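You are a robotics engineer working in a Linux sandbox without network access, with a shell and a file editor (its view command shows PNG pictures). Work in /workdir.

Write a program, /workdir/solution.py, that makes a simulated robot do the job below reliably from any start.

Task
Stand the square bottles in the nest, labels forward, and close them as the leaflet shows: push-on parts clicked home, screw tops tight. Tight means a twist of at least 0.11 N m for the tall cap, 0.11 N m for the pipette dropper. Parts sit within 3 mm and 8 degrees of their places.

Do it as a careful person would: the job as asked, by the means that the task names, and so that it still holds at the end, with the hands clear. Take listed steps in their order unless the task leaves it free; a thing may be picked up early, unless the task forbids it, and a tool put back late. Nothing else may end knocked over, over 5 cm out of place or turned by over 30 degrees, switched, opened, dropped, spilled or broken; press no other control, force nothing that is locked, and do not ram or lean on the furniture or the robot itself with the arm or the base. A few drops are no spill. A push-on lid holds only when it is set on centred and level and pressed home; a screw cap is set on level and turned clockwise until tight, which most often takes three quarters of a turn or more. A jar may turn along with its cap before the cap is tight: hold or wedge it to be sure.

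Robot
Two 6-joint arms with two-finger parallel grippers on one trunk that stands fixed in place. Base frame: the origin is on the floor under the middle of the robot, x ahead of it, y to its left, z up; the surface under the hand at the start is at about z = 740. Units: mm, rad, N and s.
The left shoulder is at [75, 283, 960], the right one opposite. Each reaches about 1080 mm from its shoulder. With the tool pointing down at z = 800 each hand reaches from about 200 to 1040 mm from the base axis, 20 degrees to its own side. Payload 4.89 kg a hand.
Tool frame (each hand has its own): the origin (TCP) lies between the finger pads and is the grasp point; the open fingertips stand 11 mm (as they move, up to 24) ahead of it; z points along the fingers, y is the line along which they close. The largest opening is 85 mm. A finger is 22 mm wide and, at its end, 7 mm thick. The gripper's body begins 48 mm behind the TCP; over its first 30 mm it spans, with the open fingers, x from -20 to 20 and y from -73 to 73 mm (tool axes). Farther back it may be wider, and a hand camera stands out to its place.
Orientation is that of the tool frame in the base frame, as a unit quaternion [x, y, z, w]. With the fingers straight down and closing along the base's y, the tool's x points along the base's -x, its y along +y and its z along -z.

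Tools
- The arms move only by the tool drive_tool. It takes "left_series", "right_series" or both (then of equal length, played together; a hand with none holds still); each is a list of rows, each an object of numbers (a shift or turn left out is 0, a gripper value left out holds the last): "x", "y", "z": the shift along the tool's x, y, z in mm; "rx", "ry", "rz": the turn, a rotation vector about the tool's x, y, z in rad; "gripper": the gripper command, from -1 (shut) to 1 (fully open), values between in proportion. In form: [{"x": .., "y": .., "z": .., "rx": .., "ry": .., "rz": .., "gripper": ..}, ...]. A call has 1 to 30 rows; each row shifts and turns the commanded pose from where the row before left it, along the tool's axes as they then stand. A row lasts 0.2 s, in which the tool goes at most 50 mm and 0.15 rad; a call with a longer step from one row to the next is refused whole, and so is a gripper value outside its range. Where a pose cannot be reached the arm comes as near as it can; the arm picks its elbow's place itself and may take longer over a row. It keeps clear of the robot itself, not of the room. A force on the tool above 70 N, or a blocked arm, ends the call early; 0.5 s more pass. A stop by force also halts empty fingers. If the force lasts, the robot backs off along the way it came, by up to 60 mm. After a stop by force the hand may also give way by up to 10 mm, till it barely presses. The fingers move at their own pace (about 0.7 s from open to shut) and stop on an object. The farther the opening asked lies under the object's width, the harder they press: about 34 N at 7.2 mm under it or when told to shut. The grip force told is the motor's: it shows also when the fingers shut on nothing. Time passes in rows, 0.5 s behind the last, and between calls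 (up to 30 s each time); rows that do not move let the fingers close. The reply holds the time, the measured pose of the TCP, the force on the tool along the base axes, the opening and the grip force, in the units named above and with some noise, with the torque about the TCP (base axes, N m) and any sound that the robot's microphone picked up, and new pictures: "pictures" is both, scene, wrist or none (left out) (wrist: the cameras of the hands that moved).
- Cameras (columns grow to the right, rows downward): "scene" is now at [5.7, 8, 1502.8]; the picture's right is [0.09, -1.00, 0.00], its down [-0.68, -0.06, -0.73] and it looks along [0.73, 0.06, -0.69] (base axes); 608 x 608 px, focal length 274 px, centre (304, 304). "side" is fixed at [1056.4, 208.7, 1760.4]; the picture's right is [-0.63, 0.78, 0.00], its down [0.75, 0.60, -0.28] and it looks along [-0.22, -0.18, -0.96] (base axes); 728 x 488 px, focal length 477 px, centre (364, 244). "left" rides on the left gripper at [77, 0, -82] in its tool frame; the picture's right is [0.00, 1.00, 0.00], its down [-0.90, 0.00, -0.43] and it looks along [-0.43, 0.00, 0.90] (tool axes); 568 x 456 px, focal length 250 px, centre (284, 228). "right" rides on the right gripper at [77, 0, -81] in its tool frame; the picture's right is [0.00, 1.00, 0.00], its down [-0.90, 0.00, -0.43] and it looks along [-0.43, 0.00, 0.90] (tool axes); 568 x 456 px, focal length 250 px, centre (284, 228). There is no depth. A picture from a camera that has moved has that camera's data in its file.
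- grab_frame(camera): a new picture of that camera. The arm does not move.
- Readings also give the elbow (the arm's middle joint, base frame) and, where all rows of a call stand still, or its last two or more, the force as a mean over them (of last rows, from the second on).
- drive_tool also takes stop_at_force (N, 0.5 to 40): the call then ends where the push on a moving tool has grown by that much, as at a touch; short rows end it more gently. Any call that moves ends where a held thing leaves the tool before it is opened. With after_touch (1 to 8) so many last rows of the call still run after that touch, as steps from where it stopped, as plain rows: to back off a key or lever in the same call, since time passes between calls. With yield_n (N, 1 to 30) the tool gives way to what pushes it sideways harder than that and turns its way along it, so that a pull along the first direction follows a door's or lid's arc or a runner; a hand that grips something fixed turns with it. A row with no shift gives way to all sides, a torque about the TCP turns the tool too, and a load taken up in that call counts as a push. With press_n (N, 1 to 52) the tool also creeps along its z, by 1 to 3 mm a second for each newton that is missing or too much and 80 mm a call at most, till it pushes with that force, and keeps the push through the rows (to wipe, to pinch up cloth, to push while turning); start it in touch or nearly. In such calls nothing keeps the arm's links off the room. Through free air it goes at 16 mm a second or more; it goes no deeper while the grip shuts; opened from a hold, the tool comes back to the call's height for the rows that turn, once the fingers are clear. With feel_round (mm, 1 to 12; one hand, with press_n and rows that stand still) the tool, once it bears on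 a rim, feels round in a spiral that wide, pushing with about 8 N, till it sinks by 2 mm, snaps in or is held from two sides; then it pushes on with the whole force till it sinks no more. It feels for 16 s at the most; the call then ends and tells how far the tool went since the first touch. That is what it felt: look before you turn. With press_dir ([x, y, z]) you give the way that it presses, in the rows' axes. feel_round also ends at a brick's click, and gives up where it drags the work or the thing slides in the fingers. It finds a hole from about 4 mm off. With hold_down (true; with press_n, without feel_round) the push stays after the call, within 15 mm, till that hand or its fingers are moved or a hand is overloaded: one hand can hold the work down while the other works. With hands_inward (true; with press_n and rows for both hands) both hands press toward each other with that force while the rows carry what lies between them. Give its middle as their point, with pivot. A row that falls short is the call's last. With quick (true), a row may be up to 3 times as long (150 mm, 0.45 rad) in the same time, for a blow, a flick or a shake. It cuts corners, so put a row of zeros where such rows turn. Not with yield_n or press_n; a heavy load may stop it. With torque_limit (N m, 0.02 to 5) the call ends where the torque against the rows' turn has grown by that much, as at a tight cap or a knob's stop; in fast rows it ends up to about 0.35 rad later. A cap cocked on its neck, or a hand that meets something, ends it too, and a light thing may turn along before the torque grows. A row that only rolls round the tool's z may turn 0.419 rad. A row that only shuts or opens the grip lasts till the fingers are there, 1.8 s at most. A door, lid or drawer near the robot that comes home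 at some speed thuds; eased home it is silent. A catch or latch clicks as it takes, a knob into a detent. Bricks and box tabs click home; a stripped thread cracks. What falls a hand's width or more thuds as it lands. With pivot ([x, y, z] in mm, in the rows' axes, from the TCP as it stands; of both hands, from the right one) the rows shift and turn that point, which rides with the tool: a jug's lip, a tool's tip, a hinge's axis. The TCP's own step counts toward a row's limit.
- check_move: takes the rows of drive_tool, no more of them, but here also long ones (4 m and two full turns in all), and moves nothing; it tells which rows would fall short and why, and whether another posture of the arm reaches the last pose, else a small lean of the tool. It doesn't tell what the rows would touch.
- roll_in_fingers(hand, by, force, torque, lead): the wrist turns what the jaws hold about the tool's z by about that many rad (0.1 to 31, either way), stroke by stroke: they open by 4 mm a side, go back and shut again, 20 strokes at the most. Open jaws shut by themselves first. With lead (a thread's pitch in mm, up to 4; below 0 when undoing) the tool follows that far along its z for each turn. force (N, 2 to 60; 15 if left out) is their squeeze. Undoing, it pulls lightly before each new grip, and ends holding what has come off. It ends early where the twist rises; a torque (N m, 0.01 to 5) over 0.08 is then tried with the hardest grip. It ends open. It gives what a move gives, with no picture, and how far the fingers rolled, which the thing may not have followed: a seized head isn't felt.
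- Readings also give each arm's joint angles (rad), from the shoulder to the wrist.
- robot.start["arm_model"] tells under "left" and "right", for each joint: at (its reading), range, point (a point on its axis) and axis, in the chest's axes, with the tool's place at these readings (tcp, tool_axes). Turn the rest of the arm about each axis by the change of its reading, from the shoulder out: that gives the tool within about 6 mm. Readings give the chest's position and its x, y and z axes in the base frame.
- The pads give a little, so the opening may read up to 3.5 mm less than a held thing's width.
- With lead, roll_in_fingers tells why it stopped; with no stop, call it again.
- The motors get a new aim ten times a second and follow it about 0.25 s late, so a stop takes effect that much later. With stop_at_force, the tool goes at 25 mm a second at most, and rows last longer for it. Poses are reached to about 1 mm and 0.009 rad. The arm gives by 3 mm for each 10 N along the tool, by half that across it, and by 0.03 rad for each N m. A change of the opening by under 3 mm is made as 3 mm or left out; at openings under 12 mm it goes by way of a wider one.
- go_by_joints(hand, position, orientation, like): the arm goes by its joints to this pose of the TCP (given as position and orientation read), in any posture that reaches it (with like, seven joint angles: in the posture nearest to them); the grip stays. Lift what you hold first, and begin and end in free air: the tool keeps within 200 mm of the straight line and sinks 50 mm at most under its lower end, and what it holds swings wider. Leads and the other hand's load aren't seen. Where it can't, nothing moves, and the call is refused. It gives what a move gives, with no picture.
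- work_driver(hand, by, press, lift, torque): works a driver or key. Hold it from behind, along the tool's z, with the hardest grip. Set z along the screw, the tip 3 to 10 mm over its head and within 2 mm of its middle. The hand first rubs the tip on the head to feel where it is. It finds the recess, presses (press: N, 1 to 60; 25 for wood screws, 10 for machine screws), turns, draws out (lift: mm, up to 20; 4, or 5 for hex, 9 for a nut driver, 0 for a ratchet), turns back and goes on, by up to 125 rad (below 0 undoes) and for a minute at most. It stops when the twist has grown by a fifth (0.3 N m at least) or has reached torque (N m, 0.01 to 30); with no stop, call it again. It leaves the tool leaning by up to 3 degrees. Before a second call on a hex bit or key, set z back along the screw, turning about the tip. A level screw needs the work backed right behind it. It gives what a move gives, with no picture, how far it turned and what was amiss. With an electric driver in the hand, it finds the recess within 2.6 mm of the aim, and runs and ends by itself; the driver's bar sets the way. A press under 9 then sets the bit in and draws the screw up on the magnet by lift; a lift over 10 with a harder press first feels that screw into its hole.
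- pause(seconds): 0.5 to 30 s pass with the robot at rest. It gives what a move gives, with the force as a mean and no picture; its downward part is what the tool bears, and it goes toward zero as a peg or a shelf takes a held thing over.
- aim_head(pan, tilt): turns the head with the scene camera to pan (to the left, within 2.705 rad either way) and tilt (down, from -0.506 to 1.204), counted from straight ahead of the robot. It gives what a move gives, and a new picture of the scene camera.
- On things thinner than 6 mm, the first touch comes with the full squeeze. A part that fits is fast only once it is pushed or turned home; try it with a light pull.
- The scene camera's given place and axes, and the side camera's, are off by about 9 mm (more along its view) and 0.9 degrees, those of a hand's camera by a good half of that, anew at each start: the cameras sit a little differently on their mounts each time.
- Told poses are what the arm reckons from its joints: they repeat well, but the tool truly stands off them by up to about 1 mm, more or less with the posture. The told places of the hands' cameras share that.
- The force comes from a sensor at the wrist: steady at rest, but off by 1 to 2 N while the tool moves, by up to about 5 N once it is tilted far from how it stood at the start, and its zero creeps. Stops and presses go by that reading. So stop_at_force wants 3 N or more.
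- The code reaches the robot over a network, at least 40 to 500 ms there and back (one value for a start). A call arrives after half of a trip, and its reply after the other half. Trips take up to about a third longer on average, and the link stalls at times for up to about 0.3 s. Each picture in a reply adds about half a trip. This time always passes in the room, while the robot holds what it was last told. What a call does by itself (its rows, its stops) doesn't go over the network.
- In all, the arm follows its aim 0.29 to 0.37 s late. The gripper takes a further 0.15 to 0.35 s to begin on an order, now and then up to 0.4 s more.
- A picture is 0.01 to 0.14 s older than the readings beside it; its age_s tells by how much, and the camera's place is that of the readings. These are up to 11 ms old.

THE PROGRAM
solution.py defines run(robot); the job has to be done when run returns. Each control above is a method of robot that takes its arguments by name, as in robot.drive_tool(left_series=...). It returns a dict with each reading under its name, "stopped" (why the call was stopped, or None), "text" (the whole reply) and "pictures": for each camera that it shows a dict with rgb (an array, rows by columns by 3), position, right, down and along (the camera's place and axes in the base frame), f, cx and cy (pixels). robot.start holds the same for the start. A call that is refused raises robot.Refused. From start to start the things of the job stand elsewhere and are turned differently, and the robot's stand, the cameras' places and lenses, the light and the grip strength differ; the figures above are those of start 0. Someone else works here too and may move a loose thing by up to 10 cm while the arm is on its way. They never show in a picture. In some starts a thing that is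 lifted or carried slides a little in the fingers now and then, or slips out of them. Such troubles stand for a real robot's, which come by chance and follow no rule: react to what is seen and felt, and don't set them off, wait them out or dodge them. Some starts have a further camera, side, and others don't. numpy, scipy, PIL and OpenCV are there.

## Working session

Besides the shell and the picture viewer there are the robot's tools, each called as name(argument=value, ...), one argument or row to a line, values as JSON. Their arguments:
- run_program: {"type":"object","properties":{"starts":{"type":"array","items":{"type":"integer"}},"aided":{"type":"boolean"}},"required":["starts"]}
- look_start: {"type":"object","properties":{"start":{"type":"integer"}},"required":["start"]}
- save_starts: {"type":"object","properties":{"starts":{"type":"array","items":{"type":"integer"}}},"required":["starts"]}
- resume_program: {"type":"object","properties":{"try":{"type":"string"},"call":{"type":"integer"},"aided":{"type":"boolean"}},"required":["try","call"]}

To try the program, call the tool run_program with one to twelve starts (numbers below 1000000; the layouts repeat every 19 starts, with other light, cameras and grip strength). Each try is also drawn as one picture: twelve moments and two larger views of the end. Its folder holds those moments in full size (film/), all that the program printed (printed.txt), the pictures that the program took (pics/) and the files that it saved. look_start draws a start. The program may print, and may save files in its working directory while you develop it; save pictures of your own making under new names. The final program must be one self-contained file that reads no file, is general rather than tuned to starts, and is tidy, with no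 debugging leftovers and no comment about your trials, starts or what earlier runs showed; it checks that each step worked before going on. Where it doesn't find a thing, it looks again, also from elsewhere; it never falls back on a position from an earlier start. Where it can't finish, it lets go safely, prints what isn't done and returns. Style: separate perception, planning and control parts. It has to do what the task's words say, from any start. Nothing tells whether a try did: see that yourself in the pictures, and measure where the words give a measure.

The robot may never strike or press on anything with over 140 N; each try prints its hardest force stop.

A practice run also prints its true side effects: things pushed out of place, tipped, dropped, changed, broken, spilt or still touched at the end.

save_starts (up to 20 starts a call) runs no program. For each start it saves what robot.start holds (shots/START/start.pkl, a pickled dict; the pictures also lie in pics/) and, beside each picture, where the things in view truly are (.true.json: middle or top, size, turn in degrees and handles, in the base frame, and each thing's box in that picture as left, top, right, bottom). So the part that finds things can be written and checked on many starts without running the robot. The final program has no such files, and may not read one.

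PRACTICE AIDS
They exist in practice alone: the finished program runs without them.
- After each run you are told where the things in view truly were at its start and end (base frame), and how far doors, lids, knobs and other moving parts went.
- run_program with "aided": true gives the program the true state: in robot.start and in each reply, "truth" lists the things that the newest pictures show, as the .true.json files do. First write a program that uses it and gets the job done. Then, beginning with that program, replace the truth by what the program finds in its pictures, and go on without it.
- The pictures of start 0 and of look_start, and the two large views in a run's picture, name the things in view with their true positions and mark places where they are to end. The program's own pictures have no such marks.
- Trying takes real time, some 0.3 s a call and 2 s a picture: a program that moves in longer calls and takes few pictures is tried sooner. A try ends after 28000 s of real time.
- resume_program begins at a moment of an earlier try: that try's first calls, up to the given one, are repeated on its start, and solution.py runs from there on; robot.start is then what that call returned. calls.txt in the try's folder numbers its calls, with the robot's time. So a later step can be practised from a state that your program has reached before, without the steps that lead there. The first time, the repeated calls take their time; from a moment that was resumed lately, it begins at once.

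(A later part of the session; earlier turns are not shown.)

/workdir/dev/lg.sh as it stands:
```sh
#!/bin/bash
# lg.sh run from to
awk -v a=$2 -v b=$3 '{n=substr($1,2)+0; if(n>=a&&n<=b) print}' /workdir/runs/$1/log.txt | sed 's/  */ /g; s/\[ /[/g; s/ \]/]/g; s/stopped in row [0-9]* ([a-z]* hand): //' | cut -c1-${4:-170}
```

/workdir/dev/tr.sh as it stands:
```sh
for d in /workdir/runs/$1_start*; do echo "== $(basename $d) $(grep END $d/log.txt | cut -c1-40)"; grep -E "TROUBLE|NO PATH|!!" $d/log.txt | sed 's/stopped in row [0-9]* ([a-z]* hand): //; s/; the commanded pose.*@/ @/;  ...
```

run_program(
  starts=[7,15,26,34,45,53,54,55,49,52,32,33],
  aided=true,
)

```text
start 7: the program ran to its end; ended at 1496 s after 454 calls; force stops 0; side effects: none; picture: runs/023_start7/film.png
truly, at the start (base frame, mm): amber square bottle middle [718.0, -176.0, 791.0], turned 5.0 degrees; blue square bottle middle [797.0, -194.0, 791.0], turned -97.0 degrees; green square bottle middle [595.0, -219.0, 791.0], turned -8.0 degrees; drip insert middle [848.0, 42.0, 751.0], turned 25.0 degrees; tall cap middle [679.0, 271.0, 764.0], turned -69.0 degrees; pour spout middle [829.0, 93.0, 752.0], turned -113.0 degrees; dust cap middle [520.0, 246.0, 748.0], turned -87.0 degrees; stapler arm middle [690.0, 558.0, 941.0], turned to -0.0 degrees (shut 0.0, open 9.0); stapler middle [690.0, 560.0, 916.0], turned -100.0 degrees; closure trial leaflet middle [812.0, 241.0, 835.0], turned 170.0 degrees; tape dispenser middle [900.0, 550.0, 936.0], turned -90.0 degrees; marker pen middle [450.0, 560.0, 909.0], turned -170.0 degrees; bottle nest middle [690.0, -10.0, 766.0], turned 90.0 degrees; closure trial board middle [670.0, -10.0, 770.0], turned 90.0 degrees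; cheesecloth middle [620.0, -509.0, 768.0], its own corners [[636.0, -491.0, 749.0], [677.0, -401.0, 744.0], [644.0, -574.0, 770.0], [580.0, -658.0, 741.0]], 21% lying open; PACKED stamp middle [530.0, 780.0, 935.0], turned -90.0 degrees
truly, at the end (base frame, mm): amber square bottle middle [690.0, -85.0, 805.0], turned 88.0 degrees; blue square bottle middle [691.0, -10.0, 805.0], turned 90.0 degrees; green square bottle middle [690.0, 65.0, 805.0], turned 92.0 degrees; drip insert middle [690.0, -85.0, 851.0], turned -88.0 degrees; tall cap middle [690.0, -85.0, 851.0], turned 157.0 degrees; pour spout middle [691.0, -10.0, 862.0], turned 129.0 degrees; dust cap middle [691.0, -10.0, 887.0], turned -41.0 degrees; pipette dropper middle [690.0, 65.0, 832.0], turned 47.0 degrees; stapler arm middle [690.0, 558.0, 941.0], turned to -0.0 degrees (shut 0.0, open 9.0); marker pen middle [450.0, 560.0, 909.0], turned -170.0 degrees; stapler middle [690.0, 560.0, 916.0], turned -100.0 degrees; PACKED stamp middle [530.0, 780.0, 935.0], turned -90.0 degrees; ink pad middle [410.0, 750.0, 907.0], turned -90.0 degrees; cheesecloth middle [620.0, -509.0, 768.0], its own corners [[636.0, -491.0, 749.0], [677.0, -401.0, 744.0], [644.0, -574.0, 770.0], [580.0, -658.0, 741.0]], 21% lying open; tape dispenser middle [900.0, 550.0, 936.0], turned -90.0 degrees; closure trial leaflet middle [805.0, 229.0, 835.0], turned 166.0 degrees
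truly, parts that move: stapler arm turns from 0 (shut) to 9 (open) degrees: -0 at the start, -0 to -0 on the way, -0 at the end
All three bottles stand in the nest and are closed.

start 15: the program ran to its end; ended at 1354 s after 456 calls; force stops 0; side effects: none; picture: runs/023_start15/film.png
truly, at the start (base frame, mm): amber square bottle middle [661.0, -451.0, 760.0], turned -114.0 degrees; blue square bottle middle [791.0, -373.0, 791.0], turned -130.0 degrees; green square bottle middle [606.0, -313.0, 791.0], turned -71.0 degrees; tall cap middle [610.0, 210.0, 764.0], turned 60.0 degrees; pour spout middle [897.0, -224.0, 753.0], turned -31.0 degrees; closure trial leaflet middle [797.0, 211.0, 820.0], turned -174.0 degrees; bottle nest middle [690.0, -60.0, 766.0], turned 90.0 degrees; closure trial board middle [670.0, -60.0, 770.0], turned 90.0 degrees; marker pen middle [450.0, 510.0, 909.0], turned -170.0 degrees; stapler middle [690.0, 510.0, 916.0], turned -100.0 degrees; stapler arm middle [690.0, 508.0, 941.0], turned to -0.0 degrees (shut 0.0, open 9.0); cheesecloth middle [619.0, -559.0, 767.0], its own corners [[636.0, -541.0, 749.0], [675.0, -457.0, 741.0], [643.0, -624.0, 770.0], [580.0, -708.0, 741.0]], 21% lying open
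truly, at the end (base frame, mm): amber square bottle middle [690.0, -135.0, 805.0], turned 90.0 degrees; blue square bottle middle [691.0, -60.0, 805.0], turned 90.0 degrees; green square bottle middle [690.0, 15.0, 805.0], turned 88.0 degrees; tall cap middle [690.0, -135.0, 851.0], turned -50.0 degrees; pour spout middle [691.0, -60.0, 862.0], turned 12.0 degrees; dust cap middle [691.0, -60.0, 887.0], turned -96.0 degrees; pipette dropper middle [690.0, 15.0, 832.0], turned -17.0 degrees; stapler arm middle [690.0, 508.0, 941.0], turned to -0.0 degrees (shut 0.0, open 9.0); marker pen middle [450.0, 510.0, 909.0], turned -170.0 degrees; stapler middle [690.0, 510.0, 916.0], turned -100.0 degrees; PACKED stamp middle [530.0, 730.0, 935.0], turned -90.0 degrees; ink pad middle [410.0, 700.0, 907.0], turned -90.0 degrees; cheesecloth middle [620.0, -559.0, 767.0], its own corners [[636.0, -541.0, 749.0], [679.0, -454.0, 741.0], [643.0, -624.0, 769.0], [579.0, -708.0, 741.0]], 21% lying open; tape dispenser middle [900.0, 500.0, 936.0], turned -90.0 degrees; packing slip middle [830.0, 770.0, 900.0], turned -90.0 degrees
truly, parts that move: stapler arm turns from 0 (shut) to 9 (open) degrees: -0 at the start, -0 to -0 on the way, -0 at the end
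All three bottles stand in the nest and are closed.

start 26: the program ran to its end; ended at 1482 s after 459 calls; force stops 0; side effects: none; picture: runs/023_start26/film.png
truly, at the start (base frame, mm): amber square bottle middle [718.0, -176.0, 791.0], turned 5.0 degrees; blue square bottle middle [797.0, -194.0, 791.0], turned -97.0 degrees; green square bottle middle [595.0, -219.0, 791.0], turned -8.0 degrees; drip insert middle [848.0, 42.0, 751.0], turned 25.0 degrees; pour spout middle [829.0, 93.0, 752.0], turned -113.0 degrees; dust cap middle [520.0, 246.0, 748.0], turned -87.0 degrees; closure trial leaflet middle [812.0, 241.0, 835.0], turned 170.0 degrees; stapler arm middle [690.0, 558.0, 941.0], turned to -0.0 degrees (shut 0.0, open 9.0); stapler middle [690.0, 560.0, 916.0], turned -100.0 degrees; bottle nest middle [690.0, -10.0, 766.0], turned 90.0 degrees; closure trial board middle [670.0, -10.0, 770.0], turned 90.0 degrees; marker pen middle [450.0, 560.0, 909.0], turned -170.0 degrees; tape dispenser middle [900.0, 550.0, 936.0], turned -90.0 degrees; cheesecloth middle [620.0, -509.0, 768.0], its own corners [[636.0, -491.0, 749.0], [677.0, -401.0, 744.0], [644.0, -574.0, 770.0], [580.0, -658.0, 741.0]], 21% lying open
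truly, at the end (base frame, mm): amber square bottle middle [690.0, -85.0, 805.0], turned 87.0 degrees; blue square bottle middle [691.0, -10.0, 805.0], turned 90.0 degrees; green square bottle middle [690.0, 65.0, 805.0], turned 90.0 degrees; drip insert middle [690.0, -85.0, 851.0], turned -87.0 degrees; tall cap middle [690.0, -85.0, 851.0], turned 138.0 degrees; pour spout middle [691.0, -10.0, 862.0], turned 107.0 degrees; dust cap middle [691.0, -10.0, 887.0], turned -87.0 degrees; pipette dropper middle [690.0, 65.0, 832.0], turned 61.0 degrees; stapler arm middle [690.0, 558.0, 941.0], turned to -0.0 degrees (shut 0.0, open 9.0); marker pen middle [450.0, 560.0, 909.0], turned -170.0 degrees; stapler middle [690.0, 560.0, 916.0], turned -100.0 degrees; cheesecloth middle [620.0, -509.0, 768.0], its own corners [[636.0, -491.0, 749.0], [677.0, -401.0, 744.0], [644.0, -574.0, 770.0], [580.0, -658.0, 741.0]], 21% lying open; tape dispenser middle [900.0, 550.0, 936.0], turned -90.0 degrees; closure trial leaflet middle [811.0, 239.0, 835.0], turned 170.0 degrees
truly, parts that move: stapler arm turns from 0 (shut) to 9 (open) degrees: -0 at the start, -0 to -0 on the way, -0 at the end
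All three bottles stand in the nest and are closed.

start 34: the program ran to its end; ended at 2588 s after 765 calls; force stops 0; side effects: none; picture: runs/023_start34/film.png
truly, at the start (base frame, mm): amber square bottle middle [661.0, -451.0, 760.0], turned -114.0 degrees; blue square bottle middle [791.0, -373.0, 791.0], turned -130.0 degrees; green square bottle middle [606.0, -313.0, 791.0], turned -71.0 degrees; tall cap middle [610.0, 210.0, 764.0], turned 60.0 degrees; pour spout middle [897.0, -224.0, 753.0], turned -31.0 degrees; closure trial leaflet middle [797.0, 211.0, 820.0], turned -174.0 degrees; bottle nest middle [690.0, -60.0, 766.0], turned 90.0 degrees; closure trial board middle [670.0, -60.0, 770.0], turned 90.0 degrees; stapler middle [690.0, 510.0, 916.0], turned -100.0 degrees; marker pen middle [450.0, 510.0, 909.0], turned -170.0 degrees; cheesecloth middle [619.0, -559.0, 767.0], its own corners [[636.0, -541.0, 749.0], [675.0, -457.0, 741.0], [643.0, -624.0, 770.0], [580.0, -708.0, 741.0]], 21% lying open; stapler arm middle [690.0, 508.0, 941.0], turned to -0.0 degrees (shut 0.0, open 9.0)
truly, at the end (base frame, mm): amber square bottle middle [661.0, -451.0, 760.0], turned -114.0 degrees; blue square bottle middle [690.0, -61.0, 805.0], turned 89.0 degrees; green square bottle middle [606.0, -313.0, 791.0], turned -71.0 degrees; drip insert middle [376.0, -101.0, 751.0], turned 155.0 degrees; tall cap middle [482.0, -181.0, 755.0], turned -50.0 degrees; pour spout middle [897.0, -224.0, 753.0], turned -31.0 degrees; dust cap middle [481.0, -59.0, 747.0], turned 110.0 degrees; pipette dropper middle [428.0, 39.0, 754.0], turned -90.0 degrees; stapler arm middle [690.0, 508.0, 941.0], turned to -0.0 degrees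 (shut 0.0, open 9.0); marker pen middle [450.0, 510.0, 909.0], turned -170.0 degrees; stapler middle [690.0, 510.0, 916.0], turned -100.0 degrees; PACKED stamp middle [530.0, 730.0, 935.0], turned -90.0 degrees; ink pad middle [410.0, 700.0, 907.0], turned -90.0 degrees; cheesecloth middle [619.0, -559.0, 767.0], its own corners [[636.0, -541.0, 749.0], [675.0, -457.0, 741.0], [643.0, -624.0, 770.0], [580.0, -708.0, 741.0]], 21% lying open; tape dispenser middle [900.0, 500.0, 936.0], turned -90.0 degrees; packing slip middle [830.0, 770.0, 900.0], turned -90.0 degrees
truly, parts that move: stapler arm turns from 0 (shut) to 9 (open) degrees: -0 at the start, -0 to -0 on the way, -0 at the end
Not done: the amber bottle; it was not found.
Not done: the green bottle; it was not found.
Not done: the drip insert; it was not begun.
Not done: the tall cap; it was not begun.
Not done: the pour spout; it was not found.
Not done: the dust cap; it was not begun.
Not done: the pipette dropper; it was not begun.

start 45: the program ran to its end; ended at 1424 s after 454 calls; force stops 0; side effects: none; picture: runs/023_start45/film.png
truly, at the start (base frame, mm): amber square bottle middle [718.0, -176.0, 791.0], turned 5.0 degrees; blue square bottle middle [797.0, -194.0, 791.0], turned -97.0 degrees; green square bottle middle [595.0, -219.0, 791.0], turned -8.0 degrees; drip insert middle [848.0, 42.0, 751.0], turned 25.0 degrees; pour spout middle [829.0, 93.0, 752.0], turned -113.0 degrees; dust cap middle [520.0, 246.0, 748.0], turned -87.0 degrees; stapler middle [690.0, 560.0, 916.0], turned -100.0 degrees; stapler arm middle [690.0, 558.0, 941.0], turned to -0.0 degrees (shut 0.0, open 9.0); closure trial leaflet middle [812.0, 241.0, 835.0],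 turned 170.0 degrees; marker pen middle [450.0, 560.0, 909.0], turned -170.0 degrees; bottle nest middle [690.0, -10.0, 766.0], turned 90.0 degrees; tape dispenser middle [900.0, 550.0, 936.0], turned -90.0 degrees; closure trial board middle [670.0, -10.0, 770.0], turned 90.0 degrees
truly, at the end (base frame, mm): amber square bottle middle [690.0, -85.0, 805.0], turned 87.0 degrees; blue square bottle middle [691.0, -9.0, 805.0], turned 90.0 degrees; green square bottle middle [690.0, 65.0, 805.0], turned 89.0 degrees; drip insert middle [690.0, -85.0, 851.0], turned -28.0 degrees; tall cap middle [690.0, -85.0, 851.0], turned 150.0 degrees; pour spout middle [691.0, -9.0, 862.0], turned 149.0 degrees; dust cap middle [691.0, -9.0, 887.0], turned -73.0 degrees; pipette dropper middle [690.0, 65.0, 832.0], turned 59.0 degrees; stapler arm middle [690.0, 558.0, 941.0], turned to -0.0 degrees (shut 0.0, open 9.0); marker pen middle [450.0, 560.0, 909.0], turned -170.0 degrees; stapler middle [690.0, 560.0, 916.0], turned -100.0 degrees; PACKED stamp middle [530.0, 780.0, 935.0], turned -90.0 degrees; ink pad middle [410.0, 750.0, 907.0], turned -90.0 degrees; cheesecloth middle [620.0, -509.0, 768.0], its own corners [[636.0, -491.0, 749.0], [677.0, -401.0, 744.0], [644.0, -574.0, 770.0], [580.0, -658.0, 741.0]], 21% lying open; tape dispenser middle [900.0, 550.0, 936.0], turned -90.0 degrees; closure trial leaflet middle [811.0, 240.0, 835.0], turned 170.0 degrees
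truly, parts that move: stapler arm turns from 0 (shut) to 9 (open) degrees: -0 at the start, -0 to -0 on the way, -0 at the end
All three bottles stand in the nest and are closed.

start 53: the program ran to its end; ended at 1539 s after 504 calls; force stops 0; side effects: none; picture: runs/023_start53/film.png
truly, at the start (base frame, mm): amber square bottle middle [661.0, -451.0, 760.0], turned -114.0 degrees; blue square bottle middle [791.0, -373.0, 791.0], turned -130.0 degrees; green square bottle middle [606.0, -313.0, 791.0], turned -71.0 degrees; tall cap middle [610.0, 210.0, 764.0], turned 60.0 degrees; pour spout middle [897.0, -224.0, 753.0], turned -31.0 degrees; closure trial leaflet middle [797.0, 211.0, 820.0], turned -174.0 degrees; stapler middle [690.0, 510.0, 916.0], turned -100.0 degrees; stapler arm middle [690.0, 508.0, 941.0], turned to -0.0 degrees (shut 0.0, open 9.0); cheesecloth middle [619.0, -559.0, 767.0], its own corners [[636.0, -541.0, 749.0], [675.0, -457.0, 741.0], [643.0, -624.0, 770.0], [580.0, -708.0, 741.0]], 21% lying open; bottle nest middle [690.0, -60.0, 766.0], turned 90.0 degrees; closure trial board middle [670.0, -60.0, 770.0], turned 90.0 degrees; marker pen middle [450.0, 510.0, 909.0], turned -170.0 degrees
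truly, at the end (base frame, mm): amber square bottle middle [690.0, -136.0, 805.0], turned 90.0 degrees; blue square bottle middle [690.0, -60.0, 805.0], turned 90.0 degrees; green square bottle middle [690.0, 15.0, 805.0], turned 92.0 degrees; tall cap middle [690.0, -136.0, 851.0], turned -46.0 degrees; pour spout middle [690.0, -59.0, 862.0], turned 11.0 degrees; dust cap middle [690.0, -59.0, 887.0], turned -72.0 degrees; pipette dropper middle [690.0, 15.0, 832.0], turned 17.0 degrees; stapler arm middle [690.0, 508.0, 941.0], turned to -0.0 degrees (shut 0.0, open 9.0); marker pen middle [450.0, 510.0, 909.0], turned -170.0 degrees; stapler middle [690.0, 510.0, 916.0], turned -100.0 degrees; PACKED stamp middle [530.0, 730.0, 935.0], turned -90.0 degrees; ink pad middle [410.0, 700.0, 907.0], turned -90.0 degrees; cheesecloth middle [620.0, -559.0, 767.0], its own corners [[636.0, -541.0, 749.0], [679.0, -454.0, 741.0], [643.0, -624.0, 769.0], [579.0, -708.0, 741.0]], 21% lying open; tape dispenser middle [900.0, 500.0, 936.0], turned -90.0 degrees; packing slip middle [830.0, 770.0, 900.0], turned -90.0 degrees
truly, parts that move: stapler arm turns from 0 (shut) to 9 (open) degrees: -0 at the start, -0 to -0 on the way, -0 at the end
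All three bottles stand in the nest and are closed.

start 54: the program ran to its end; ended at 1180 s after 355 calls; force stops 0; side effects: none; picture: runs/023_start54/film.png
truly, at the start (base frame, mm): amber square bottle middle [758.0, -275.0, 791.0], turned -162.0 degrees; blue square bottle middle [852.0, -217.0, 791.0], turned -30.0 degrees; green square bottle middle [653.0, -56.0, 791.0], turned -40.0 degrees; drip insert middle [885.0, 95.0, 749.0], turned 9.0 degrees; tall cap middle [717.0, 337.0, 764.0], turned -118.0 degrees; pour spout middle [872.0, 191.0, 752.0], turned -146.0 degrees; dust cap middle [797.0, 398.0, 747.0], turned -93.0 degrees; pipette dropper middle [639.0, 382.0, 754.0], turned 54.0 degrees; stapler middle [740.0, 610.0, 916.0], turned -100.0 degrees; stapler arm middle [740.0, 608.0, 941.0], turned to -0.0 degrees (shut 0.0, open 9.0); marker pen middle [500.0, 610.0, 909.0], turned -170.0 degrees; closure trial leaflet middle [459.0, 44.0, 873.0], turned 90.0 degrees; cheesecloth middle [670.0, -459.0, 768.0], its own corners [[686.0, -441.0, 749.0], [727.0, -351.0, 744.0], [694.0, -524.0, 770.0], [630.0, -608.0, 741.0]], 21% lying open; tape dispenser middle [950.0, 600.0, 936.0], turned -90.0 degrees; bottle nest middle [740.0, 40.0, 766.0], turned 90.0 degrees; closure trial board middle [720.0, 40.0, 770.0], turned 90.0 degrees
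truly, at the end (base frame, mm): amber square bottle middle [748.0, -33.0, 805.0], turned 92.0 degrees; blue square bottle middle [745.0, 41.0, 805.0], turned 92.0 degrees; green square bottle middle [742.0, 116.0, 805.0], turned 93.0 degrees; drip insert middle [748.0, -33.0, 851.0], turned -158.0 degrees; tall cap middle [748.0, -33.0, 851.0], turned 124.0 degrees; pour spout middle [745.0, 41.0, 862.0], turned 54.0 degrees; dust cap middle [745.0, 41.0, 887.0], turned 144.0 degrees; pipette dropper middle [742.0, 116.0, 832.0], turned -74.0 degrees; marker pen middle [500.0, 610.0, 909.0], turned -170.0 degrees; stapler arm middle [740.0, 608.0, 941.0], turned to -0.0 degrees (shut 0.0, open 9.0); stapler middle [740.0, 610.0, 916.0], turned -100.0 degrees; cheesecloth middle [670.0, -459.0, 768.0], its own corners [[686.0, -441.0, 749.0], [727.0, -351.0, 744.0], [694.0, -524.0, 770.0], [630.0, -608.0, 741.0]], 21% lying open; ink pad middle [460.0, 800.0, 907.0], turned -90.0 degrees; PACKED stamp middle [580.0, 830.0, 935.0], turned -90.0 degrees; tape dispenser middle [950.0, 600.0, 936.0], turned -90.0 degrees
truly, parts that move: stapler arm turns from 0 (shut) to 9 (open) degrees: -0 at the start, -0 to -0 on the way, -0 at the end
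All three bottles stand in the nest and are closed.

start 55: the program ran to its end; ended at 1269 s after 389 calls; force stops 0; side effects: none; picture: runs/023_start55/film.png
truly, at the start (base frame, mm): amber square bottle middle [919.0, -183.0, 758.0], turned -177.0 degrees; blue square bottle middle [797.0, -336.0, 791.0], turned 114.0 degrees; green square bottle middle [622.0, 19.0, 791.0], turned -118.0 degrees; drip insert middle [813.0, -40.0, 759.0], turned 30.0 degrees; tall cap middle [778.0, 234.0, 764.0], turned -80.0 degrees; pour spout middle [894.0, -106.0, 752.0], turned 142.0 degrees; dust cap middle [681.0, 256.0, 755.0], turned 82.0 degrees; pipette dropper middle [578.0, 235.0, 754.0], turned 110.0 degrees; marker pen middle [500.0, 510.0, 909.0], turned -170.0 degrees; stapler arm middle [740.0, 508.0, 941.0], turned to -0.0 degrees (shut 0.0, open 9.0); stapler middle [740.0, 510.0, 916.0], turned -100.0 degrees; closure trial leaflet middle [448.0, -98.0, 873.0], turned 86.0 degrees; ink pad middle [460.0, 700.0, 907.0], turned -90.0 degrees; PACKED stamp middle [580.0, 730.0, 935.0], turned -90.0 degrees; tape dispenser middle [950.0, 500.0, 936.0], turned -90.0 degrees; bottle nest middle [740.0, -60.0, 766.0], turned 90.0 degrees
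truly, at the end (base frame, mm): amber square bottle middle [740.0, -135.0, 805.0], turned 91.0 degrees; blue square bottle middle [741.0, -60.0, 805.0], turned 90.0 degrees; green square bottle middle [740.0, 15.0, 805.0], turned 87.0 degrees; drip insert middle [740.0, -135.0, 851.0], turned 136.0 degrees; tall cap middle [740.0, -135.0, 851.0], turned 86.0 degrees; pour spout middle [741.0, -60.0, 862.0], turned 100.0 degrees; dust cap middle [741.0, -60.0, 887.0], turned 47.0 degrees; pipette dropper middle [740.0, 15.0, 832.0], turned 117.0 degrees; marker pen middle [500.0, 510.0, 909.0], turned -170.0 degrees; stapler arm middle [740.0, 508.0, 941.0], turned to -0.0 degrees (shut 0.0, open 9.0); stapler middle [740.0, 510.0, 916.0], turned -100.0 degrees; PACKED stamp middle [580.0, 730.0, 935.0], turned -90.0 degrees; ink pad middle [460.0, 700.0, 907.0], turned -90.0 degrees; cheesecloth middle [670.0, -559.0, 768.0], its own corners [[686.0, -541.0, 749.0], [727.0, -451.0, 744.0], [694.0, -624.0, 770.0], [630.0, -708.0, 741.0]], 21% lying open; tape dispenser middle [950.0, 500.0, 936.0], turned -90.0 degrees
truly, parts that move: stapler arm turns from 0 (shut) to 9 (open) degrees: -0 at the start, -0 to -0 on the way, -0 at the end
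All three bottles stand in the nest and are closed.

start 49: the program ran to its end; ended at 1429 s after 487 calls; force stops 0; side effects: none; picture: runs/023_start49/film.png
truly, at the start (base frame, mm): amber square bottle middle [703.0, -489.0, 764.0], turned -180.0 degrees; blue square bottle middle [957.0, -373.0, 758.0], turned -172.0 degrees; green square bottle middle [713.0, -121.0, 791.0], turned -85.0 degrees; drip insert middle [872.0, -75.0, 759.0], turned -148.0 degrees; tall cap middle [703.0, 183.0, 764.0], turned -169.0 degrees; pour spout middle [900.0, -23.0, 760.0], turned -133.0 degrees; dust cap middle [889.0, 95.0, 755.0], turned 36.0 degrees; pipette dropper middle [805.0, 187.0, 762.0], turned -70.0 degrees; stapler middle [790.0, 460.0, 916.0], turned -100.0 degrees; stapler arm middle [790.0, 459.0, 941.0], turned to -0.0 degrees (shut 0.0, open 9.0); marker pen middle [550.0, 460.0, 909.0], turned -170.0 degrees; closure trial leaflet middle [505.0, -181.0, 873.0], turned 93.0 degrees; cheesecloth middle [719.0, -610.0, 766.0], its own corners [[736.0, -590.0, 749.0], [787.0, -509.0, 745.0], [743.0, -675.0, 769.0], [679.0, -758.0, 741.0]], 21% lying open; tape dispenser middle [1000.0, 450.0, 936.0], turned -90.0 degrees; bottle nest middle [790.0, -110.0, 766.0], turned 90.0 degrees; closure trial board middle [770.0, -110.0, 770.0], turned 90.0 degrees
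truly, at the end (base frame, mm): amber square bottle middle [790.0, -185.0, 805.0], turned 88.0 degrees; blue square bottle middle [790.0, -110.0, 805.0], turned 91.0 degrees; green square bottle middle [790.0, -35.0, 805.0], turned 89.0 degrees; drip insert middle [790.0, -185.0, 851.0], turned -172.0 degrees; tall cap middle [790.0, -185.0, 851.0], turned 69.0 degrees; pour spout middle [790.0, -110.0, 862.0], turned 47.0 degrees; dust cap middle [790.0, -110.0, 887.0], turned -92.0 degrees; pipette dropper middle [790.0, -35.0, 832.0], turned 59.0 degrees; marker pen middle [550.0, 460.0, 909.0], turned -170.0 degrees; ink pad middle [510.0, 650.0, 907.0], turned -90.0 degrees; PACKED stamp middle [630.0, 680.0, 935.0], turned -90.0 degrees; stapler arm middle [790.0, 459.0, 941.0], turned to -0.0 degrees (shut 0.0, open 9.0); stapler middle [790.0, 460.0, 916.0], turned -100.0 degrees; cheesecloth middle [719.0, -609.0, 767.0], its own corners [[736.0, -591.0, 749.0], [787.0, -509.0, 745.0], [743.0, -674.0, 769.0], [679.0, -758.0, 741.0]], 21% lying open
truly, parts that move: stapler arm turns from 0 (shut) to 9 (open) degrees: -0 at the start, -0 to -0 on the way, -0 at the end
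All three bottles stand in the nest and are closed.

start 52: the program ran to its end; ended at 1367 s after 425 calls; force stops 0; side effects: none; picture: runs/023_start52/film.png
truly, at the start (base frame, mm): amber square bottle middle [919.0, -432.0, 758.0], turned -171.0 degrees; blue square bottle middle [940.0, -232.0, 791.0], turned -148.0 degrees; green square bottle middle [689.0, -152.0, 791.0], turned 62.0 degrees; drip insert middle [978.0, -150.0, 750.0], turned -97.0 degrees; tall cap middle [841.0, 240.0, 764.0], turned 81.0 degrees; pour spout middle [999.0, 5.0, 753.0], turned -31.0 degrees; dust cap middle [867.0, 195.0, 755.0], turned 49.0 degrees; pipette dropper middle [750.0, 301.0, 754.0], turned -69.0 degrees; closure trial leaflet middle [551.0, -49.0, 873.0], turned 89.0 degrees; marker pen middle [600.0, 510.0, 909.0], turned -170.0 degrees; cheesecloth middle [770.0, -559.0, 768.0], its own corners [[786.0, -541.0, 749.0], [827.0, -451.0, 744.0], [794.0, -624.0, 770.0], [730.0, -708.0, 741.0]], 21% lying open
truly, at the end (base frame, mm): amber square bottle middle [840.0, -136.0, 805.0], turned 89.0 degrees; blue square bottle middle [841.0, -61.0, 805.0], turned 90.0 degrees; green square bottle middle [840.0, 15.0, 805.0], turned 91.0 degrees; drip insert middle [840.0, -136.0, 851.0], turned -122.0 degrees; tall cap middle [840.0, -136.0, 851.0], turned -114.0 degrees; pour spout middle [841.0, -61.0, 862.0], turned 104.0 degrees; dust cap middle [841.0, -61.0, 887.0], turned -81.0 degrees; pipette dropper middle [840.0, 15.0, 832.0], turned 136.0 degrees; marker pen middle [600.0, 510.0, 909.0], turned -170.0 degrees; ink pad middle [560.0, 700.0, 907.0], turned -90.0 degrees; PACKED stamp middle [680.0, 730.0,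 935.0], turned -90.0 degrees; stapler arm middle [840.0, 508.0, 941.0], turned to -0.0 degrees (shut 0.0, open 9.0); stapler middle [840.0, 510.0, 916.0], turned -100.0 degrees; cheesecloth middle [770.0, -559.0, 768.0], its own corners [[786.0, -541.0, 749.0], [827.0, -451.0, 744.0], [794.0, -624.0, 770.0], [730.0, -708.0, 741.0]], 21% lying open
truly, parts that move: stapler arm turns from 0 (shut) to 9 (open) degrees: -0 at the start, -0 to -0 on the way, -0 at the end
All three bottles stand in the nest and are closed.

start 32: the program ran to its end; ended at 1184 s after 386 calls; force stops 0; side effects: none; picture: runs/023_start32/film.png
truly, at the start (base frame, mm): amber square bottle middle [766.0, -256.0, 791.0], turned 71.0 degrees; blue square bottle middle [963.0, -76.0, 758.0], turned -65.0 degrees; green square bottle middle [756.0, -152.0, 791.0], turned 164.0 degrees; drip insert middle [903.0, 2.0, 758.0], turned 113.0 degrees; tall cap middle [755.0, 359.0, 764.0], turned 170.0 degrees; pour spout middle [889.0, 186.0, 760.0], turned -115.0 degrees; dust cap middle [712.0, 220.0, 755.0], turned -49.0 degrees; pipette dropper middle [880.0, 234.0, 763.0], turned 78.0 degrees; closure trial leaflet middle [507.0, 62.0, 873.0], turned 87.0 degrees; bottle nest middle [790.0, 40.0, 766.0], turned 90.0 degrees; cheesecloth middle [720.0, -459.0, 768.0], its own corners [[736.0, -441.0, 749.0], [777.0, -351.0, 744.0], [744.0, -524.0, 770.0], [680.0, -608.0, 741.0]], 21% lying open; closure trial board middle [770.0, 40.0, 770.0], turned 90.0 degrees; marker pen middle [550.0, 610.0, 909.0], turned -170.0 degrees
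truly, at the end (base frame, mm): amber square bottle middle [790.0, -35.0, 805.0], turned 89.0 degrees; blue square bottle middle [791.0, 39.0, 805.0], turned 90.0 degrees; green square bottle middle [790.0, 115.0, 805.0], turned 88.0 degrees; drip insert middle [790.0, -35.0, 851.0], turned -140.0 degrees; tall cap middle [790.0, -35.0, 851.0], turned -175.0 degrees; pour spout middle [791.0, 39.0, 862.0], turned -125.0 degrees; dust cap middle [791.0, 39.0, 887.0], turned 53.0 degrees; pipette dropper middle [790.0, 115.0, 832.0], turned 117.0 degrees; marker pen middle [550.0, 610.0, 909.0], turned -170.0 degrees; stapler arm middle [790.0, 608.0, 941.0], turned to -0.0 degrees (shut 0.0, open 9.0); stapler middle [790.0, 610.0, 916.0], turned -100.0 degrees; ink pad middle [510.0, 800.0, 907.0], turned -90.0 degrees; PACKED stamp middle [630.0, 830.0, 935.0], turned -90.0 degrees; cheesecloth middle [720.0, -459.0, 768.0], its own corners [[736.0, -441.0, 749.0], [777.0, -351.0, 744.0], [744.0, -524.0, 770.0], [680.0, -608.0, 741.0]], 21% lying open
truly, parts that move: stapler arm turns from 0 (shut) to 9 (open) degrees: -0 at the start, -0 to -0 on the way, -0 at the end
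All three bottles stand in the nest and are closed.

start 33: the program ran to its end; ended at 1653 s after 487 calls; force stops 0; side effects: none; picture: runs/023_start33/film.png
truly, at the start (base frame, mm): amber square bottle middle [919.0, -431.0, 758.0], turned -171.0 degrees; blue square bottle middle [940.0, -232.0, 791.0], turned -148.0 degrees; green square bottle middle [689.0, -152.0, 791.0], turned 63.0 degrees; drip insert middle [978.0, -150.0, 750.0], turned -97.0 degrees; tall cap middle [841.0, 240.0, 764.0], turned 81.0 degrees; pour spout middle [999.0, 5.0, 753.0], turned -31.0 degrees; dust cap middle [867.0, 196.0, 755.0], turned 49.0 degrees; pipette dropper middle [750.0, 301.0, 754.0], turned -69.0 degrees; closure trial leaflet middle [551.0, -49.0, 873.0], turned 90.0 degrees; marker pen middle [600.0, 510.0, 909.0], turned -170.0 degrees; stapler middle [840.0, 510.0, 916.0], turned -100.0 degrees; stapler arm middle [840.0, 509.0, 941.0], turned to -0.0 degrees (shut 0.0, open 9.0)
truly, at the end (base frame, mm): amber square bottle middle [840.0, -135.0, 805.0], turned 90.0 degrees; blue square bottle middle [841.0, -59.0, 805.0], turned 90.0 degrees; green square bottle middle [840.0, 15.0, 805.0], turned 90.0 degrees; drip insert middle [840.0, -135.0, 851.0], turned -144.0 degrees; tall cap middle [840.0, -135.0, 851.0], turned -109.0 degrees; pour spout middle [841.0, -59.0, 862.0], turned -27.0 degrees; dust cap middle [841.0, -59.0, 887.0], turned -78.0 degrees; pipette dropper middle [840.0, 15.0, 832.0], turned 138.0 degrees; marker pen middle [600.0, 510.0, 909.0], turned -170.0 degrees; ink pad middle [560.0, 700.0, 907.0], turned -90.0 degrees; PACKED stamp middle [680.0, 730.0, 935.0], turned -90.0 degrees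; stapler arm middle [840.0, 509.0, 941.0], turned to -0.0 degrees (shut 0.0, open 9.0); stapler middle [840.0, 510.0, 916.0], turned -100.0 degrees; cheesecloth middle [770.0, -559.0, 768.0], its own corners [[786.0, -540.0, 749.0], [827.0, -451.0, 744.0], [794.0, -623.0, 770.0], [730.0, -707.0, 741.0]], 21% lying open
truly, parts that move: stapler arm turns from 0 (shut) to 9 (open) degrees: -0 at the start, -0 to -0 on the way, -0 at the end
All three bottles stand in the nest and are closed.
```

```bash
cd /workdir; bash dev/tr.sh 023; grep -n "leaflet\|BEGIN" runs/023_start34/log.txt | cut -c1-150 | head -40
```

```text
== 023_start15 #456 END real 1347 cpu 81 {}
  #231 !! left hand out of reach, approached as far as the arm can: row 23 (row 23: the arm would meet the robot's body; short by 6.0 mm and
  #232 !! left hand out of reach, approached as far as the arm can: row 1 (row 1: the arm would meet the robot's body; short by 35.0 mm and 
== 023_start26 #459 END real 1468 cpu 103 {}
== 023_start32 #386 END real 1179 cpu 70 {}
== 023_start33 #487 END real 1516 cpu 79 {}
  #152 !! the held thing left the tool; the commanded pose is now the measured one
  #152 TROUBLE the held thing left the tool @ ['set_in', '_carry_to', 'reach', 'go', 'follow']
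  #318 TROUBLE it is no longer where it was @ ['take', 'pick']
== 023_start34 #765 END real 2372 cpu 330 {'amber bottl
== 023_start45 #454 END real 1466 cpu 109 {}
  #174 NO PATH left x4
== 023_start49 #487 END real 1369 cpu 83 {}
  #223 TROUBLE it sits askew in the fingers @ ['set_in', '_replan'] x3
== 023_start52 #425 END real 1306 cpu 66 {}
== 023_start53 #504 END real 1573 cpu 97 {}
  #277 !! left hand out of reach, approached as far as the arm can: row 6 (row 6: the arm would meet the robot's body; short by 33.0 mm and 
== 023_start54 #355 END real 1131 cpu 57 {}
== 023_start55 #389 END real 1206 cpu 70 {}
== 023_start7 #454 END real 1453 cpu 107 {}
  #157 NO PATH left
  #336 TROUBLE it is no longer where it was @ ['take', 'pick']
2:#42 survey [670.  -60.4 739.8] [0.2 0.2 0.1] leaflet [797.3 204.8 840.1] 0.6990565804858416
11:#42 BEGIN uncover real 160 cpu 29 sim 117
13:#50   true leaflet [797.0, 211.0, 820.0] -174.0 97
16:#53   true leaflet [797.0, 212.0, 908.0] -173.0 98
18:#56   true leaflet [796.0, -408.0, 987.0] -174.0 98
52:#149   true leaflet [798.0, 208.0, 821.0] -174.0 97
54:#167   true leaflet [798.0, 209.0, 820.0] -174.0 97
55:#167 leaflet [798.4 204.6 841.2] 0.8701694981540201
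56:#167 BEGIN amber bottle real 581 cpu 49 sim 526
77:#234 BEGIN blue bottle real 749 cpu 75 sim 752
87:#261 BEGIN blue bottle real 816 cpu 79 sim 830
89:#267 BEGIN green bottle real 830 cpu 80 sim 848
108:#338 BEGIN amber bottle real 1036 cpu 111 sim 1086
123:#396 BEGIN green bottle real 1217 cpu 146 sim 1290
142:#464 BEGIN pour spout real 1408 cpu 184 sim 1530
157:#522 BEGIN uncover real 1573 cpu 214 sim 1735
159:#530   true leaflet [798.0, 209.0, 820.0] -174.0 97
162:#533   true leaflet [797.0, 210.0, 906.0] -174.0 97
164:#537   true leaflet [797.0, -411.0, 986.0] -174.0 97
173:#556   true leaflet [798.0, 210.0, 820.0] -174.0 97
175:#574   true leaflet [798.0, 209.0, 820.0] -174.0 97
176:#574 leaflet [798.9 205.2 841.3] 0.8699848408794593
177:#574 BEGIN amber bottle real 1737 cpu 227 sim 1922
195:#639 BEGIN green bottle real 1935 cpu 265 sim 2144
214:#707 BEGIN pour spout real 2171 cpu 299 sim 2383
```

```bash
cd /workdir && bash dev/lg.sh 023_start34 1 338 160; cat dev/tiles.py
```

```text
#4 board [667.8 -59.4 740.] 0.34483638987821696
#42 survey [670. -60.4 739.8] [0.2 0.2 0.1] leaflet [797.3 204.8 840.1] 0.6990565804858416
#42 leads amber bottle [627. -485. 783.] 0.09 [703. -163. 771.] 0.03 [515. -321. 758.] 0.02 [661.0, -451.0, 760.0]
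#42 leads blue bottle [791. -375. 790.] 0.36 [791.0, -373.0, 791.0]
#42 leads green bottle [606. -314. 791.] 0.18 [1013. -376. 764.] 0.03 [790. -427. 764.] 0.01 [606.0, -313.0, 791.0]
#42 leads dust cap [644. -489. 747.] 0.15 [674. -180. 755.] 0.06 [770. -370. 755.] 0.05 
#42 leads pipette dropper [910. -215. 754.] 0.06 [885. -641. 754.] 0.03 [805. -400. 754.] 0.01 
#42 leads pour spout [904. -236. 752.] 0.11 [690. -392. 770.] 0.05 [877. -635. 752.] 0.02 [897.0, -224.0, 753.0]
#42 leads tall cap [594. -468. 756.] 0.13 [686. -528. 754.] 0.08 [892. -231. 754.] 0.06 [610.0, 210.0, 764.0]
#42 leads drip insert [799. -91. 757.] 0.15 [798. -28. 757.] 0.15 [907. -221. 750.] 0.09 
#42 BEGIN uncover real 160 cpu 29 sim 117
#42 lift [-1. 0. -0. 60. -0. -0. -1. 198. 0. -1. -0. -1.]
#50 true leaflet [797.0, 211.0, 820.0] -174.0 97
#50 around [-0.05, -0.15, -0.04]: F [1.7 0.6 -0.1] w 28.1 | 
#51 pinched [-0.29, -0.18, 0.02]: F [1.5 0.1 -0.1] w 3.3 | 
#53 true leaflet [797.0, 212.0, 908.0] -173.0 98
#53 lifted [-0.12, 0.38, -0.03]: F [2.4 0.5 -2.9] w 3.3 | 
#56 true leaflet [796.0, -408.0, 987.0] -174.0 98
#56 aside [-0.13, 0.46, -0.15]: F [1.9 1.4 -2.3] w 3.3 | 
#70 leads amber bottle [662. -455. 758.] 0.26 [661.0, -451.0, 760.0]
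#70 leads blue bottle [791. -375. 791.] 0.46 [791.0, -373.0, 791.0]
#70 leads green bottle [605. -315. 791.] 0.55 [606.0, -313.0, 791.0]
#70 leads dust cap [763. 155. 755.] 0.71 [763.0, 155.0, 755.0]
#70 leads pipette dropper [766. 258. 754.] 0.23 [587. -602. 754.] 0.11 [766.0, 261.0, 754.0]
#70 leads pour spout [613. -485. 752.] 0.11 [575. -543. 752.] 0.10 [663. -596. 752.] 0.08 [897.0, -224.0, 753.0]
#70 leads tall cap [610. 210. 764.] 0.62 [758. 273. 754.] 0.07 [893. -233. 754.] 0.04 [610.0, 210.0, 764.0]
#70 leads drip insert [702. 108. 759.] 0.49 [768. 254. 761.] 0.06 [702.0, 108.0, 759.0]
#72 seen dust n1 s0.78 at [762.9 155.9 755.] tilt 92 d [-0.1 0.7 -0.2] 1° err [-0.1 0.9 0.] 90
#74 seen dust n1 s0.79 at [763. 155.7 754.8] tilt 90 d [0.1 -0.1 -0.3] 2° err [0. 0.7 -0.2] 90
#76 seen pipet n1 s0.38 at [766.7 257.3 754.1] tilt 82 d [0.5 -0.6 -0.2] 4° err [0.7 -3.7 0.1] 90
#79 seen pipet n1 s0.32 at [765.6 259.3 753.] tilt 88 d [-1.1 2. -1.1] 6° err [-0.4 -1.7 -1.] 90
#81 seen tall n1 s0.79 at [610.1 209.7 764.3] tilt 1 d [0.2 -0. -0.] 1° err [0.1 -0.3 0.3] 0
#83 seen tall n1 s0.75 at [609.9 210. 764.8] tilt 0 d [-0.2 0.3 0.5] 1° err [-0.1 -0. 0.8] 0
#85 seen drip n1 s0.41 at [701.9 108.8 758.5] tilt 96 d [-0.4 0.8 -0.5] 34° err [-0.1 0.8 -0.5] 70
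#87 seen drip n1 s0.31 at [703.3 106.5 758.8] tilt 107 d [1.3 -2.3 0.3] 148° err [1.3 -1.5 -0.2] 70
#87 plan left stage lean 90 waist [0. -0. 18.2] w 15/30 c58 goal [472. -63. 750.] z [-0. -0. -1.]
#91 pre dust n1 s0.98 at [763.1 155.7 754.8] tilt 90 d [0.1 -0. 0.] 0° err [0.1 0.7 -0.2] 90
#94 shut [0. 0.5 0.1]: F [0.1 -0.4 0.6] w 14.5 | 
#99 down [-0.2 1.3 -2.3]: F [-0.3 -0.2 0.6] w 14.5 | touch
#101 plan left stage lean 114 waist [-2.7 0. 15.5] w 29/44 c75 goal [380. 40. 757.] z [0.4 0. -0.9]
#105 pre pipet n1 s0.59 at [765.7 259.7 753.3] tilt 88 d [0.1 0.4 0.3] 0° err [-0.3 -1.3 -0.7] 90
#108 shut [0. 0.9 0.3]: F [0.4 -0.8 0.9] w 28.4 | 
#113 down [0.1 -0.4 -2.4]: F [-0.3 -0.1 0.9] w 28.4 | touch
#115 plan left stage lean 27 waist [0.5 0. 16.4] w 29/44 c64 goal [468. -191. 757.] z [-0.7 -0.6 -0.5]
#120 pre tall n1 s0.80 at [610. 209.9 764.7] tilt 0 d [0.1 -0.1 -0.1] 0° err [0. -0.1 0.7] 0
#123 shut [-0.5 -0.3 0.3]: F [0.4 -0.7 1.3] w 29.0 | 
#128 down [0.2 0.3 -1.9]: F [-0.6 0.6 0.9] w 29.0 | touch
#130 plan left stage lean 114 waist [5.3 0. 16.] w 21/29 c84 goal [392. -100. 753.] z [-0.4 0. -0.9]
#134 pre drip n1 s0.50 at [703.3 106.4 758.9] tilt 113 d [0.1 -0.1 0.1] 6° err [1.3 -1.6 -0.1] 70
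#137 shut [-0.3 0.3 0.7]: F [-0.4 -0.4 0.] w 20.5 | 
#142 down [-0.7 -0.3 -1.2]: F [0.1 -0.4 0.7] w 20.5 | touch
#149 true leaflet [798.0, 208.0, 821.0] -174.0 97
#149 back [1.8 -0.2 0.9] [-0.33, -0.09, 0.25]: F [1.3 1.5 0.4] w 3.3 | 
#167 true leaflet [798.0, 209.0, 820.0] -174.0 97
#167 leaflet [798.4 204.6 841.2] 0.8701694981540201
#167 BEGIN amber bottle real 581 cpu 49 sim 526
#169 seen amber n1 s0.11 at [635. -444.9 758.4] tilt 80 d [-27.1 10.5 0.3] 67° err [-26. 6.1 -1.6] 88
#171 seen amber n1 s0.11 at [567.5 -431.1 757.6] tilt 89 d [-94.6 24.3 -0.5] 68° err [-93.5 19.9 -2.4] 88
#200 leads amber bottle [487. -201. 764.] 0.04 [661.0, -451.0, 760.0]
#200 leads blue bottle [791. -374. 791.] 0.41 [791.0, -373.0, 791.0]
#200 leads green bottle [605. -314. 791.] 0.29 [714. -411. 783.] 0.07 [961. -412. 758.] 0.02 [606.0, -313.0, 791.0]
#200 leads dust cap [478. -60. 747.] 0.61 [481.0, -59.0, 747.0]
#200 leads pipette dropper [921. -213. 754.] 0.06 [728. -385. 754.] 0.04 [886. -641. 754.] 0.03 [428.0, 39.0, 754.0]
#200 leads pour spout [903. -258. 751.] 0.07 [690. -392. 770.] 0.07 [878. -636. 752.] 0.01 [897.0, -224.0, 753.0]
#200 leads tall cap [481. -181. 754.] 0.22 [458. 32. 754.] 0.08 [684. -394. 753.] 0.07 [482.0, -181.0, 755.0]
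#200 leads drip insert [798. -90. 757.] 0.17 [798. -28. 758.] 0.13 [610. 77. 757.] 0.11 [376.0, -101.0, 751.0]
#230 leads amber bottle [693. -173. 766.] 0.17 [830. -118. 758.] 0.03 [627. -297. 766.] 0.02 [661.0, -451.0, 760.0]
#230 leads blue bottle [790. -374. 791.] 0.53 [791.0, -373.0, 791.0]
#230 leads green bottle [992. -528. 758.] 0.05 [1003. -377. 758.] 0.03 [897. -579. 764.] 0.02 [606.0, -313.0, 791.0]
#230 leads dust cap [480. -59. 748.] 0.68 [726. -9. 755.] 0.03 [481.0, -59.0, 747.0]
#230 leads pipette dropper [818. -370. 754.] 0.04 [853. -218. 754.] 0.04 [890. -640. 754.] 0.04 [428.0, 39.0, 754.0]
#230 leads pour spout [891. -264. 752.] 0.06 [818. -223. 752.] 0.05 [974. -484. 752.] 0.01 [897.0, -224.0, 753.0]
#230 leads tall cap [455. 38. 756.] 0.10 [825. -218. 752.] 0.08 [885. -240. 756.] 0.08 [482.0, -181.0, 755.0]
#230 leads drip insert [375. -101. 751.] 0.31 [789. -107. 758.] 0.24 [796. -18. 758.] 0.21 [376.0, -101.0, 751.0]
#232 seen amber n1 s0.07 at [678.5 -164.2 766.1] tilt 91 d [-14.8 9. -0.] 153° err [17.5 286.8 6.1] 88
#234 seen amber n1 s0.04 at [661.4 -155.7 766.2] tilt 89 d [-32. 17.5 -0.] 91° err [0.4 295.3 6.2] 88
#234 BEGIN blue bottle real 749 cpu 75 sim 752
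#236 seen blue n1 s0.11 at [837.3 -372.3 758.2] tilt 91 d [46.9 1.7 -32.5] 91° err [46.3 0.7 -32.8] 0
#238 seen blue n1 s0.23 at [794.3 -374. 790.3] tilt 5 d [3.9 -0. -0.5] 4° err [3.3 -1. -0.7] 0
#240 seen blue n1 s0.15 at [794.2 -375.9 790.1] tilt 4 d [-0.1 -1.9 -0.1] 3° err [3.2 -2.9 -0.9] 0
#242 seen blue n1 s0.32 at [791.3 -373.8 790.8] tilt 0 d [-2.9 2.1 0.7] 4° err [0.3 -0.8 -0.2] 0
#242 plan right final lean 0 waist [0. 0. 29.1] w 37/52 c-4 goal [690. -60. 762.] z [0. 0. -1.]
#245 pre blue n1 s0.51 at [791.3 -373.8 790.9] tilt 0 d [-0. -0. 0.] 0° err [0.3 -0.8 -0.1] 0
#248 shut [0.5 0.1 0.2]: F [0.5 -0.4 3.4] w 37.0 | 
#255 held blue n2 s0.49 at [688.9 -61.4 843.5] tilt 1 d [0.1 -0. -0.9] 1° err [-0.1 0.6 -0.5] 0
#259 in [0.2 0. -0.1]: F [0.2 0. 1.1] w 37.0 | touch
#261 BEGIN blue bottle real 816 cpu 79 sim 830
#263 seated blue n2 s0.45 at [692.5 -61.1 805.] tilt 6 d [2.5 -0.7 0.3] 6° err [2.5 -0.1 0.] 0
#267 BEGIN green bottle real 830 cpu 80 sim 848
#298 leads amber bottle [509. -227. 759.] 0.06 [509. -349. 758.] 0.03 [431. -484. 764.] 0.01 [661.0, -451.0, 760.0]
#298 leads green bottle [605. -314. 791.] 0.28 [714. -411. 783.] 0.07 [702. -518. 763.] 0.05 [606.0, -313.0, 791.0]
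#298 leads dust cap [478. -60. 747.] 0.61 [481.0, -59.0, 747.0]
#298 leads pipette dropper [919. -229. 754.] 0.07 [743. -397. 754.] 0.03 [861. -433. 787.] 0.01 [428.0, 39.0, 754.0]
#298 leads pour spout [906. -232. 754.] 0.08 [690. -392. 770.] 0.06 [377. -404. 752.] 0.02 [897.0, -224.0, 753.0]
#298 leads tall cap [481. -182. 754.] 0.32 [456. 30. 754.] 0.07 [887. -251. 755.] 0.06 [482.0, -181.0, 755.0]
#298 leads drip insert [798. -90. 758.] 0.17 [799. -28. 757.] 0.15 [799. 94. 757.] 0.13 [376.0, -101.0, 751.0]
#300 seen green n1 s0.20 at [605.7 -312.8 790.6] tilt 3 d [0.2 1. 0.] 3° err [-0.3 0.2 -0.4] 0
#302 seen green n1 s0.22 at [605.9 -313.8 790.4] tilt 1 d [0.2 -1. -0.3] 3° err [-0.1 -0.8 -0.6] 0
#304 seen green n1 s0.21 at [605.9 -313.8 790.5] tilt 0 d [0. 0. 0.2] 0° err [-0.1 -0.8 -0.5] 0
#307 seen green n1 s0.15 at [602.8 -315. 790.6] tilt 5 d [-3.2 -1.2 0.1] 6° err [-3.2 -2. -0.4] 0
#338 leads amber bottle [691. -178. 791.] 0.11 [831. -100. 758.] 0.04 [652. -285. 766.] 0.02 [661.0, -451.0, 760.0]
#338 leads green bottle [994. -539. 758.] 0.04 [1015. -388. 758.] 0.03 [775. -541. 758.] 0.01 [606.0, -313.0, 791.0]
#338 leads dust cap [480. -59. 747.] 0.70 [481.0, -59.0, 747.0]
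#338 leads pipette dropper [818. -360. 754.] 0.04 [868. -210. 754.] 0.03 [428.0, 39.0, 754.0]
#338 leads pour spout [818. -224. 752.] 0.05 [825. -328. 752.] 0.03 [908. -450. 752.] 0.01 [897.0, -224.0, 753.0]
#338 leads tall cap [454. 41. 755.] 0.09 [891. -251. 754.] 0.06 [713. -581. 754.] 0.01 [482.0, -181.0, 755.0]
#338 leads drip insert [375. -101. 751.] 0.35 [795. -18. 758.] 0.24 [610. 76. 757.] 0.15 [376.0, -101.0, 751.0]
#338 BEGIN amber bottle real 1036 cpu 111 sim 1086
import sys,glob,cv2,numpy as np,os
# tiles.py run from to [run from to ...]
T=[];a=sys.argv[1:]
for r,lo,hi in zip(a[::3],a[1::3],a[2::3]):
    T+=[cv2.imread(f) for f in sorted(glob.glob(f'/workdir/runs/{r}/tiles/*.png')) if int(lo)<=int(os.path.basename(f)[:4])<=int(hi)]
n=min(9,len(T));cv2.imwrite('/workdir/pics/m1.png',np.vstack([np.hstack((T[i:i+n]+n*[0*T[0]])[:n]) for i in range(0,len(T),n)]))
```

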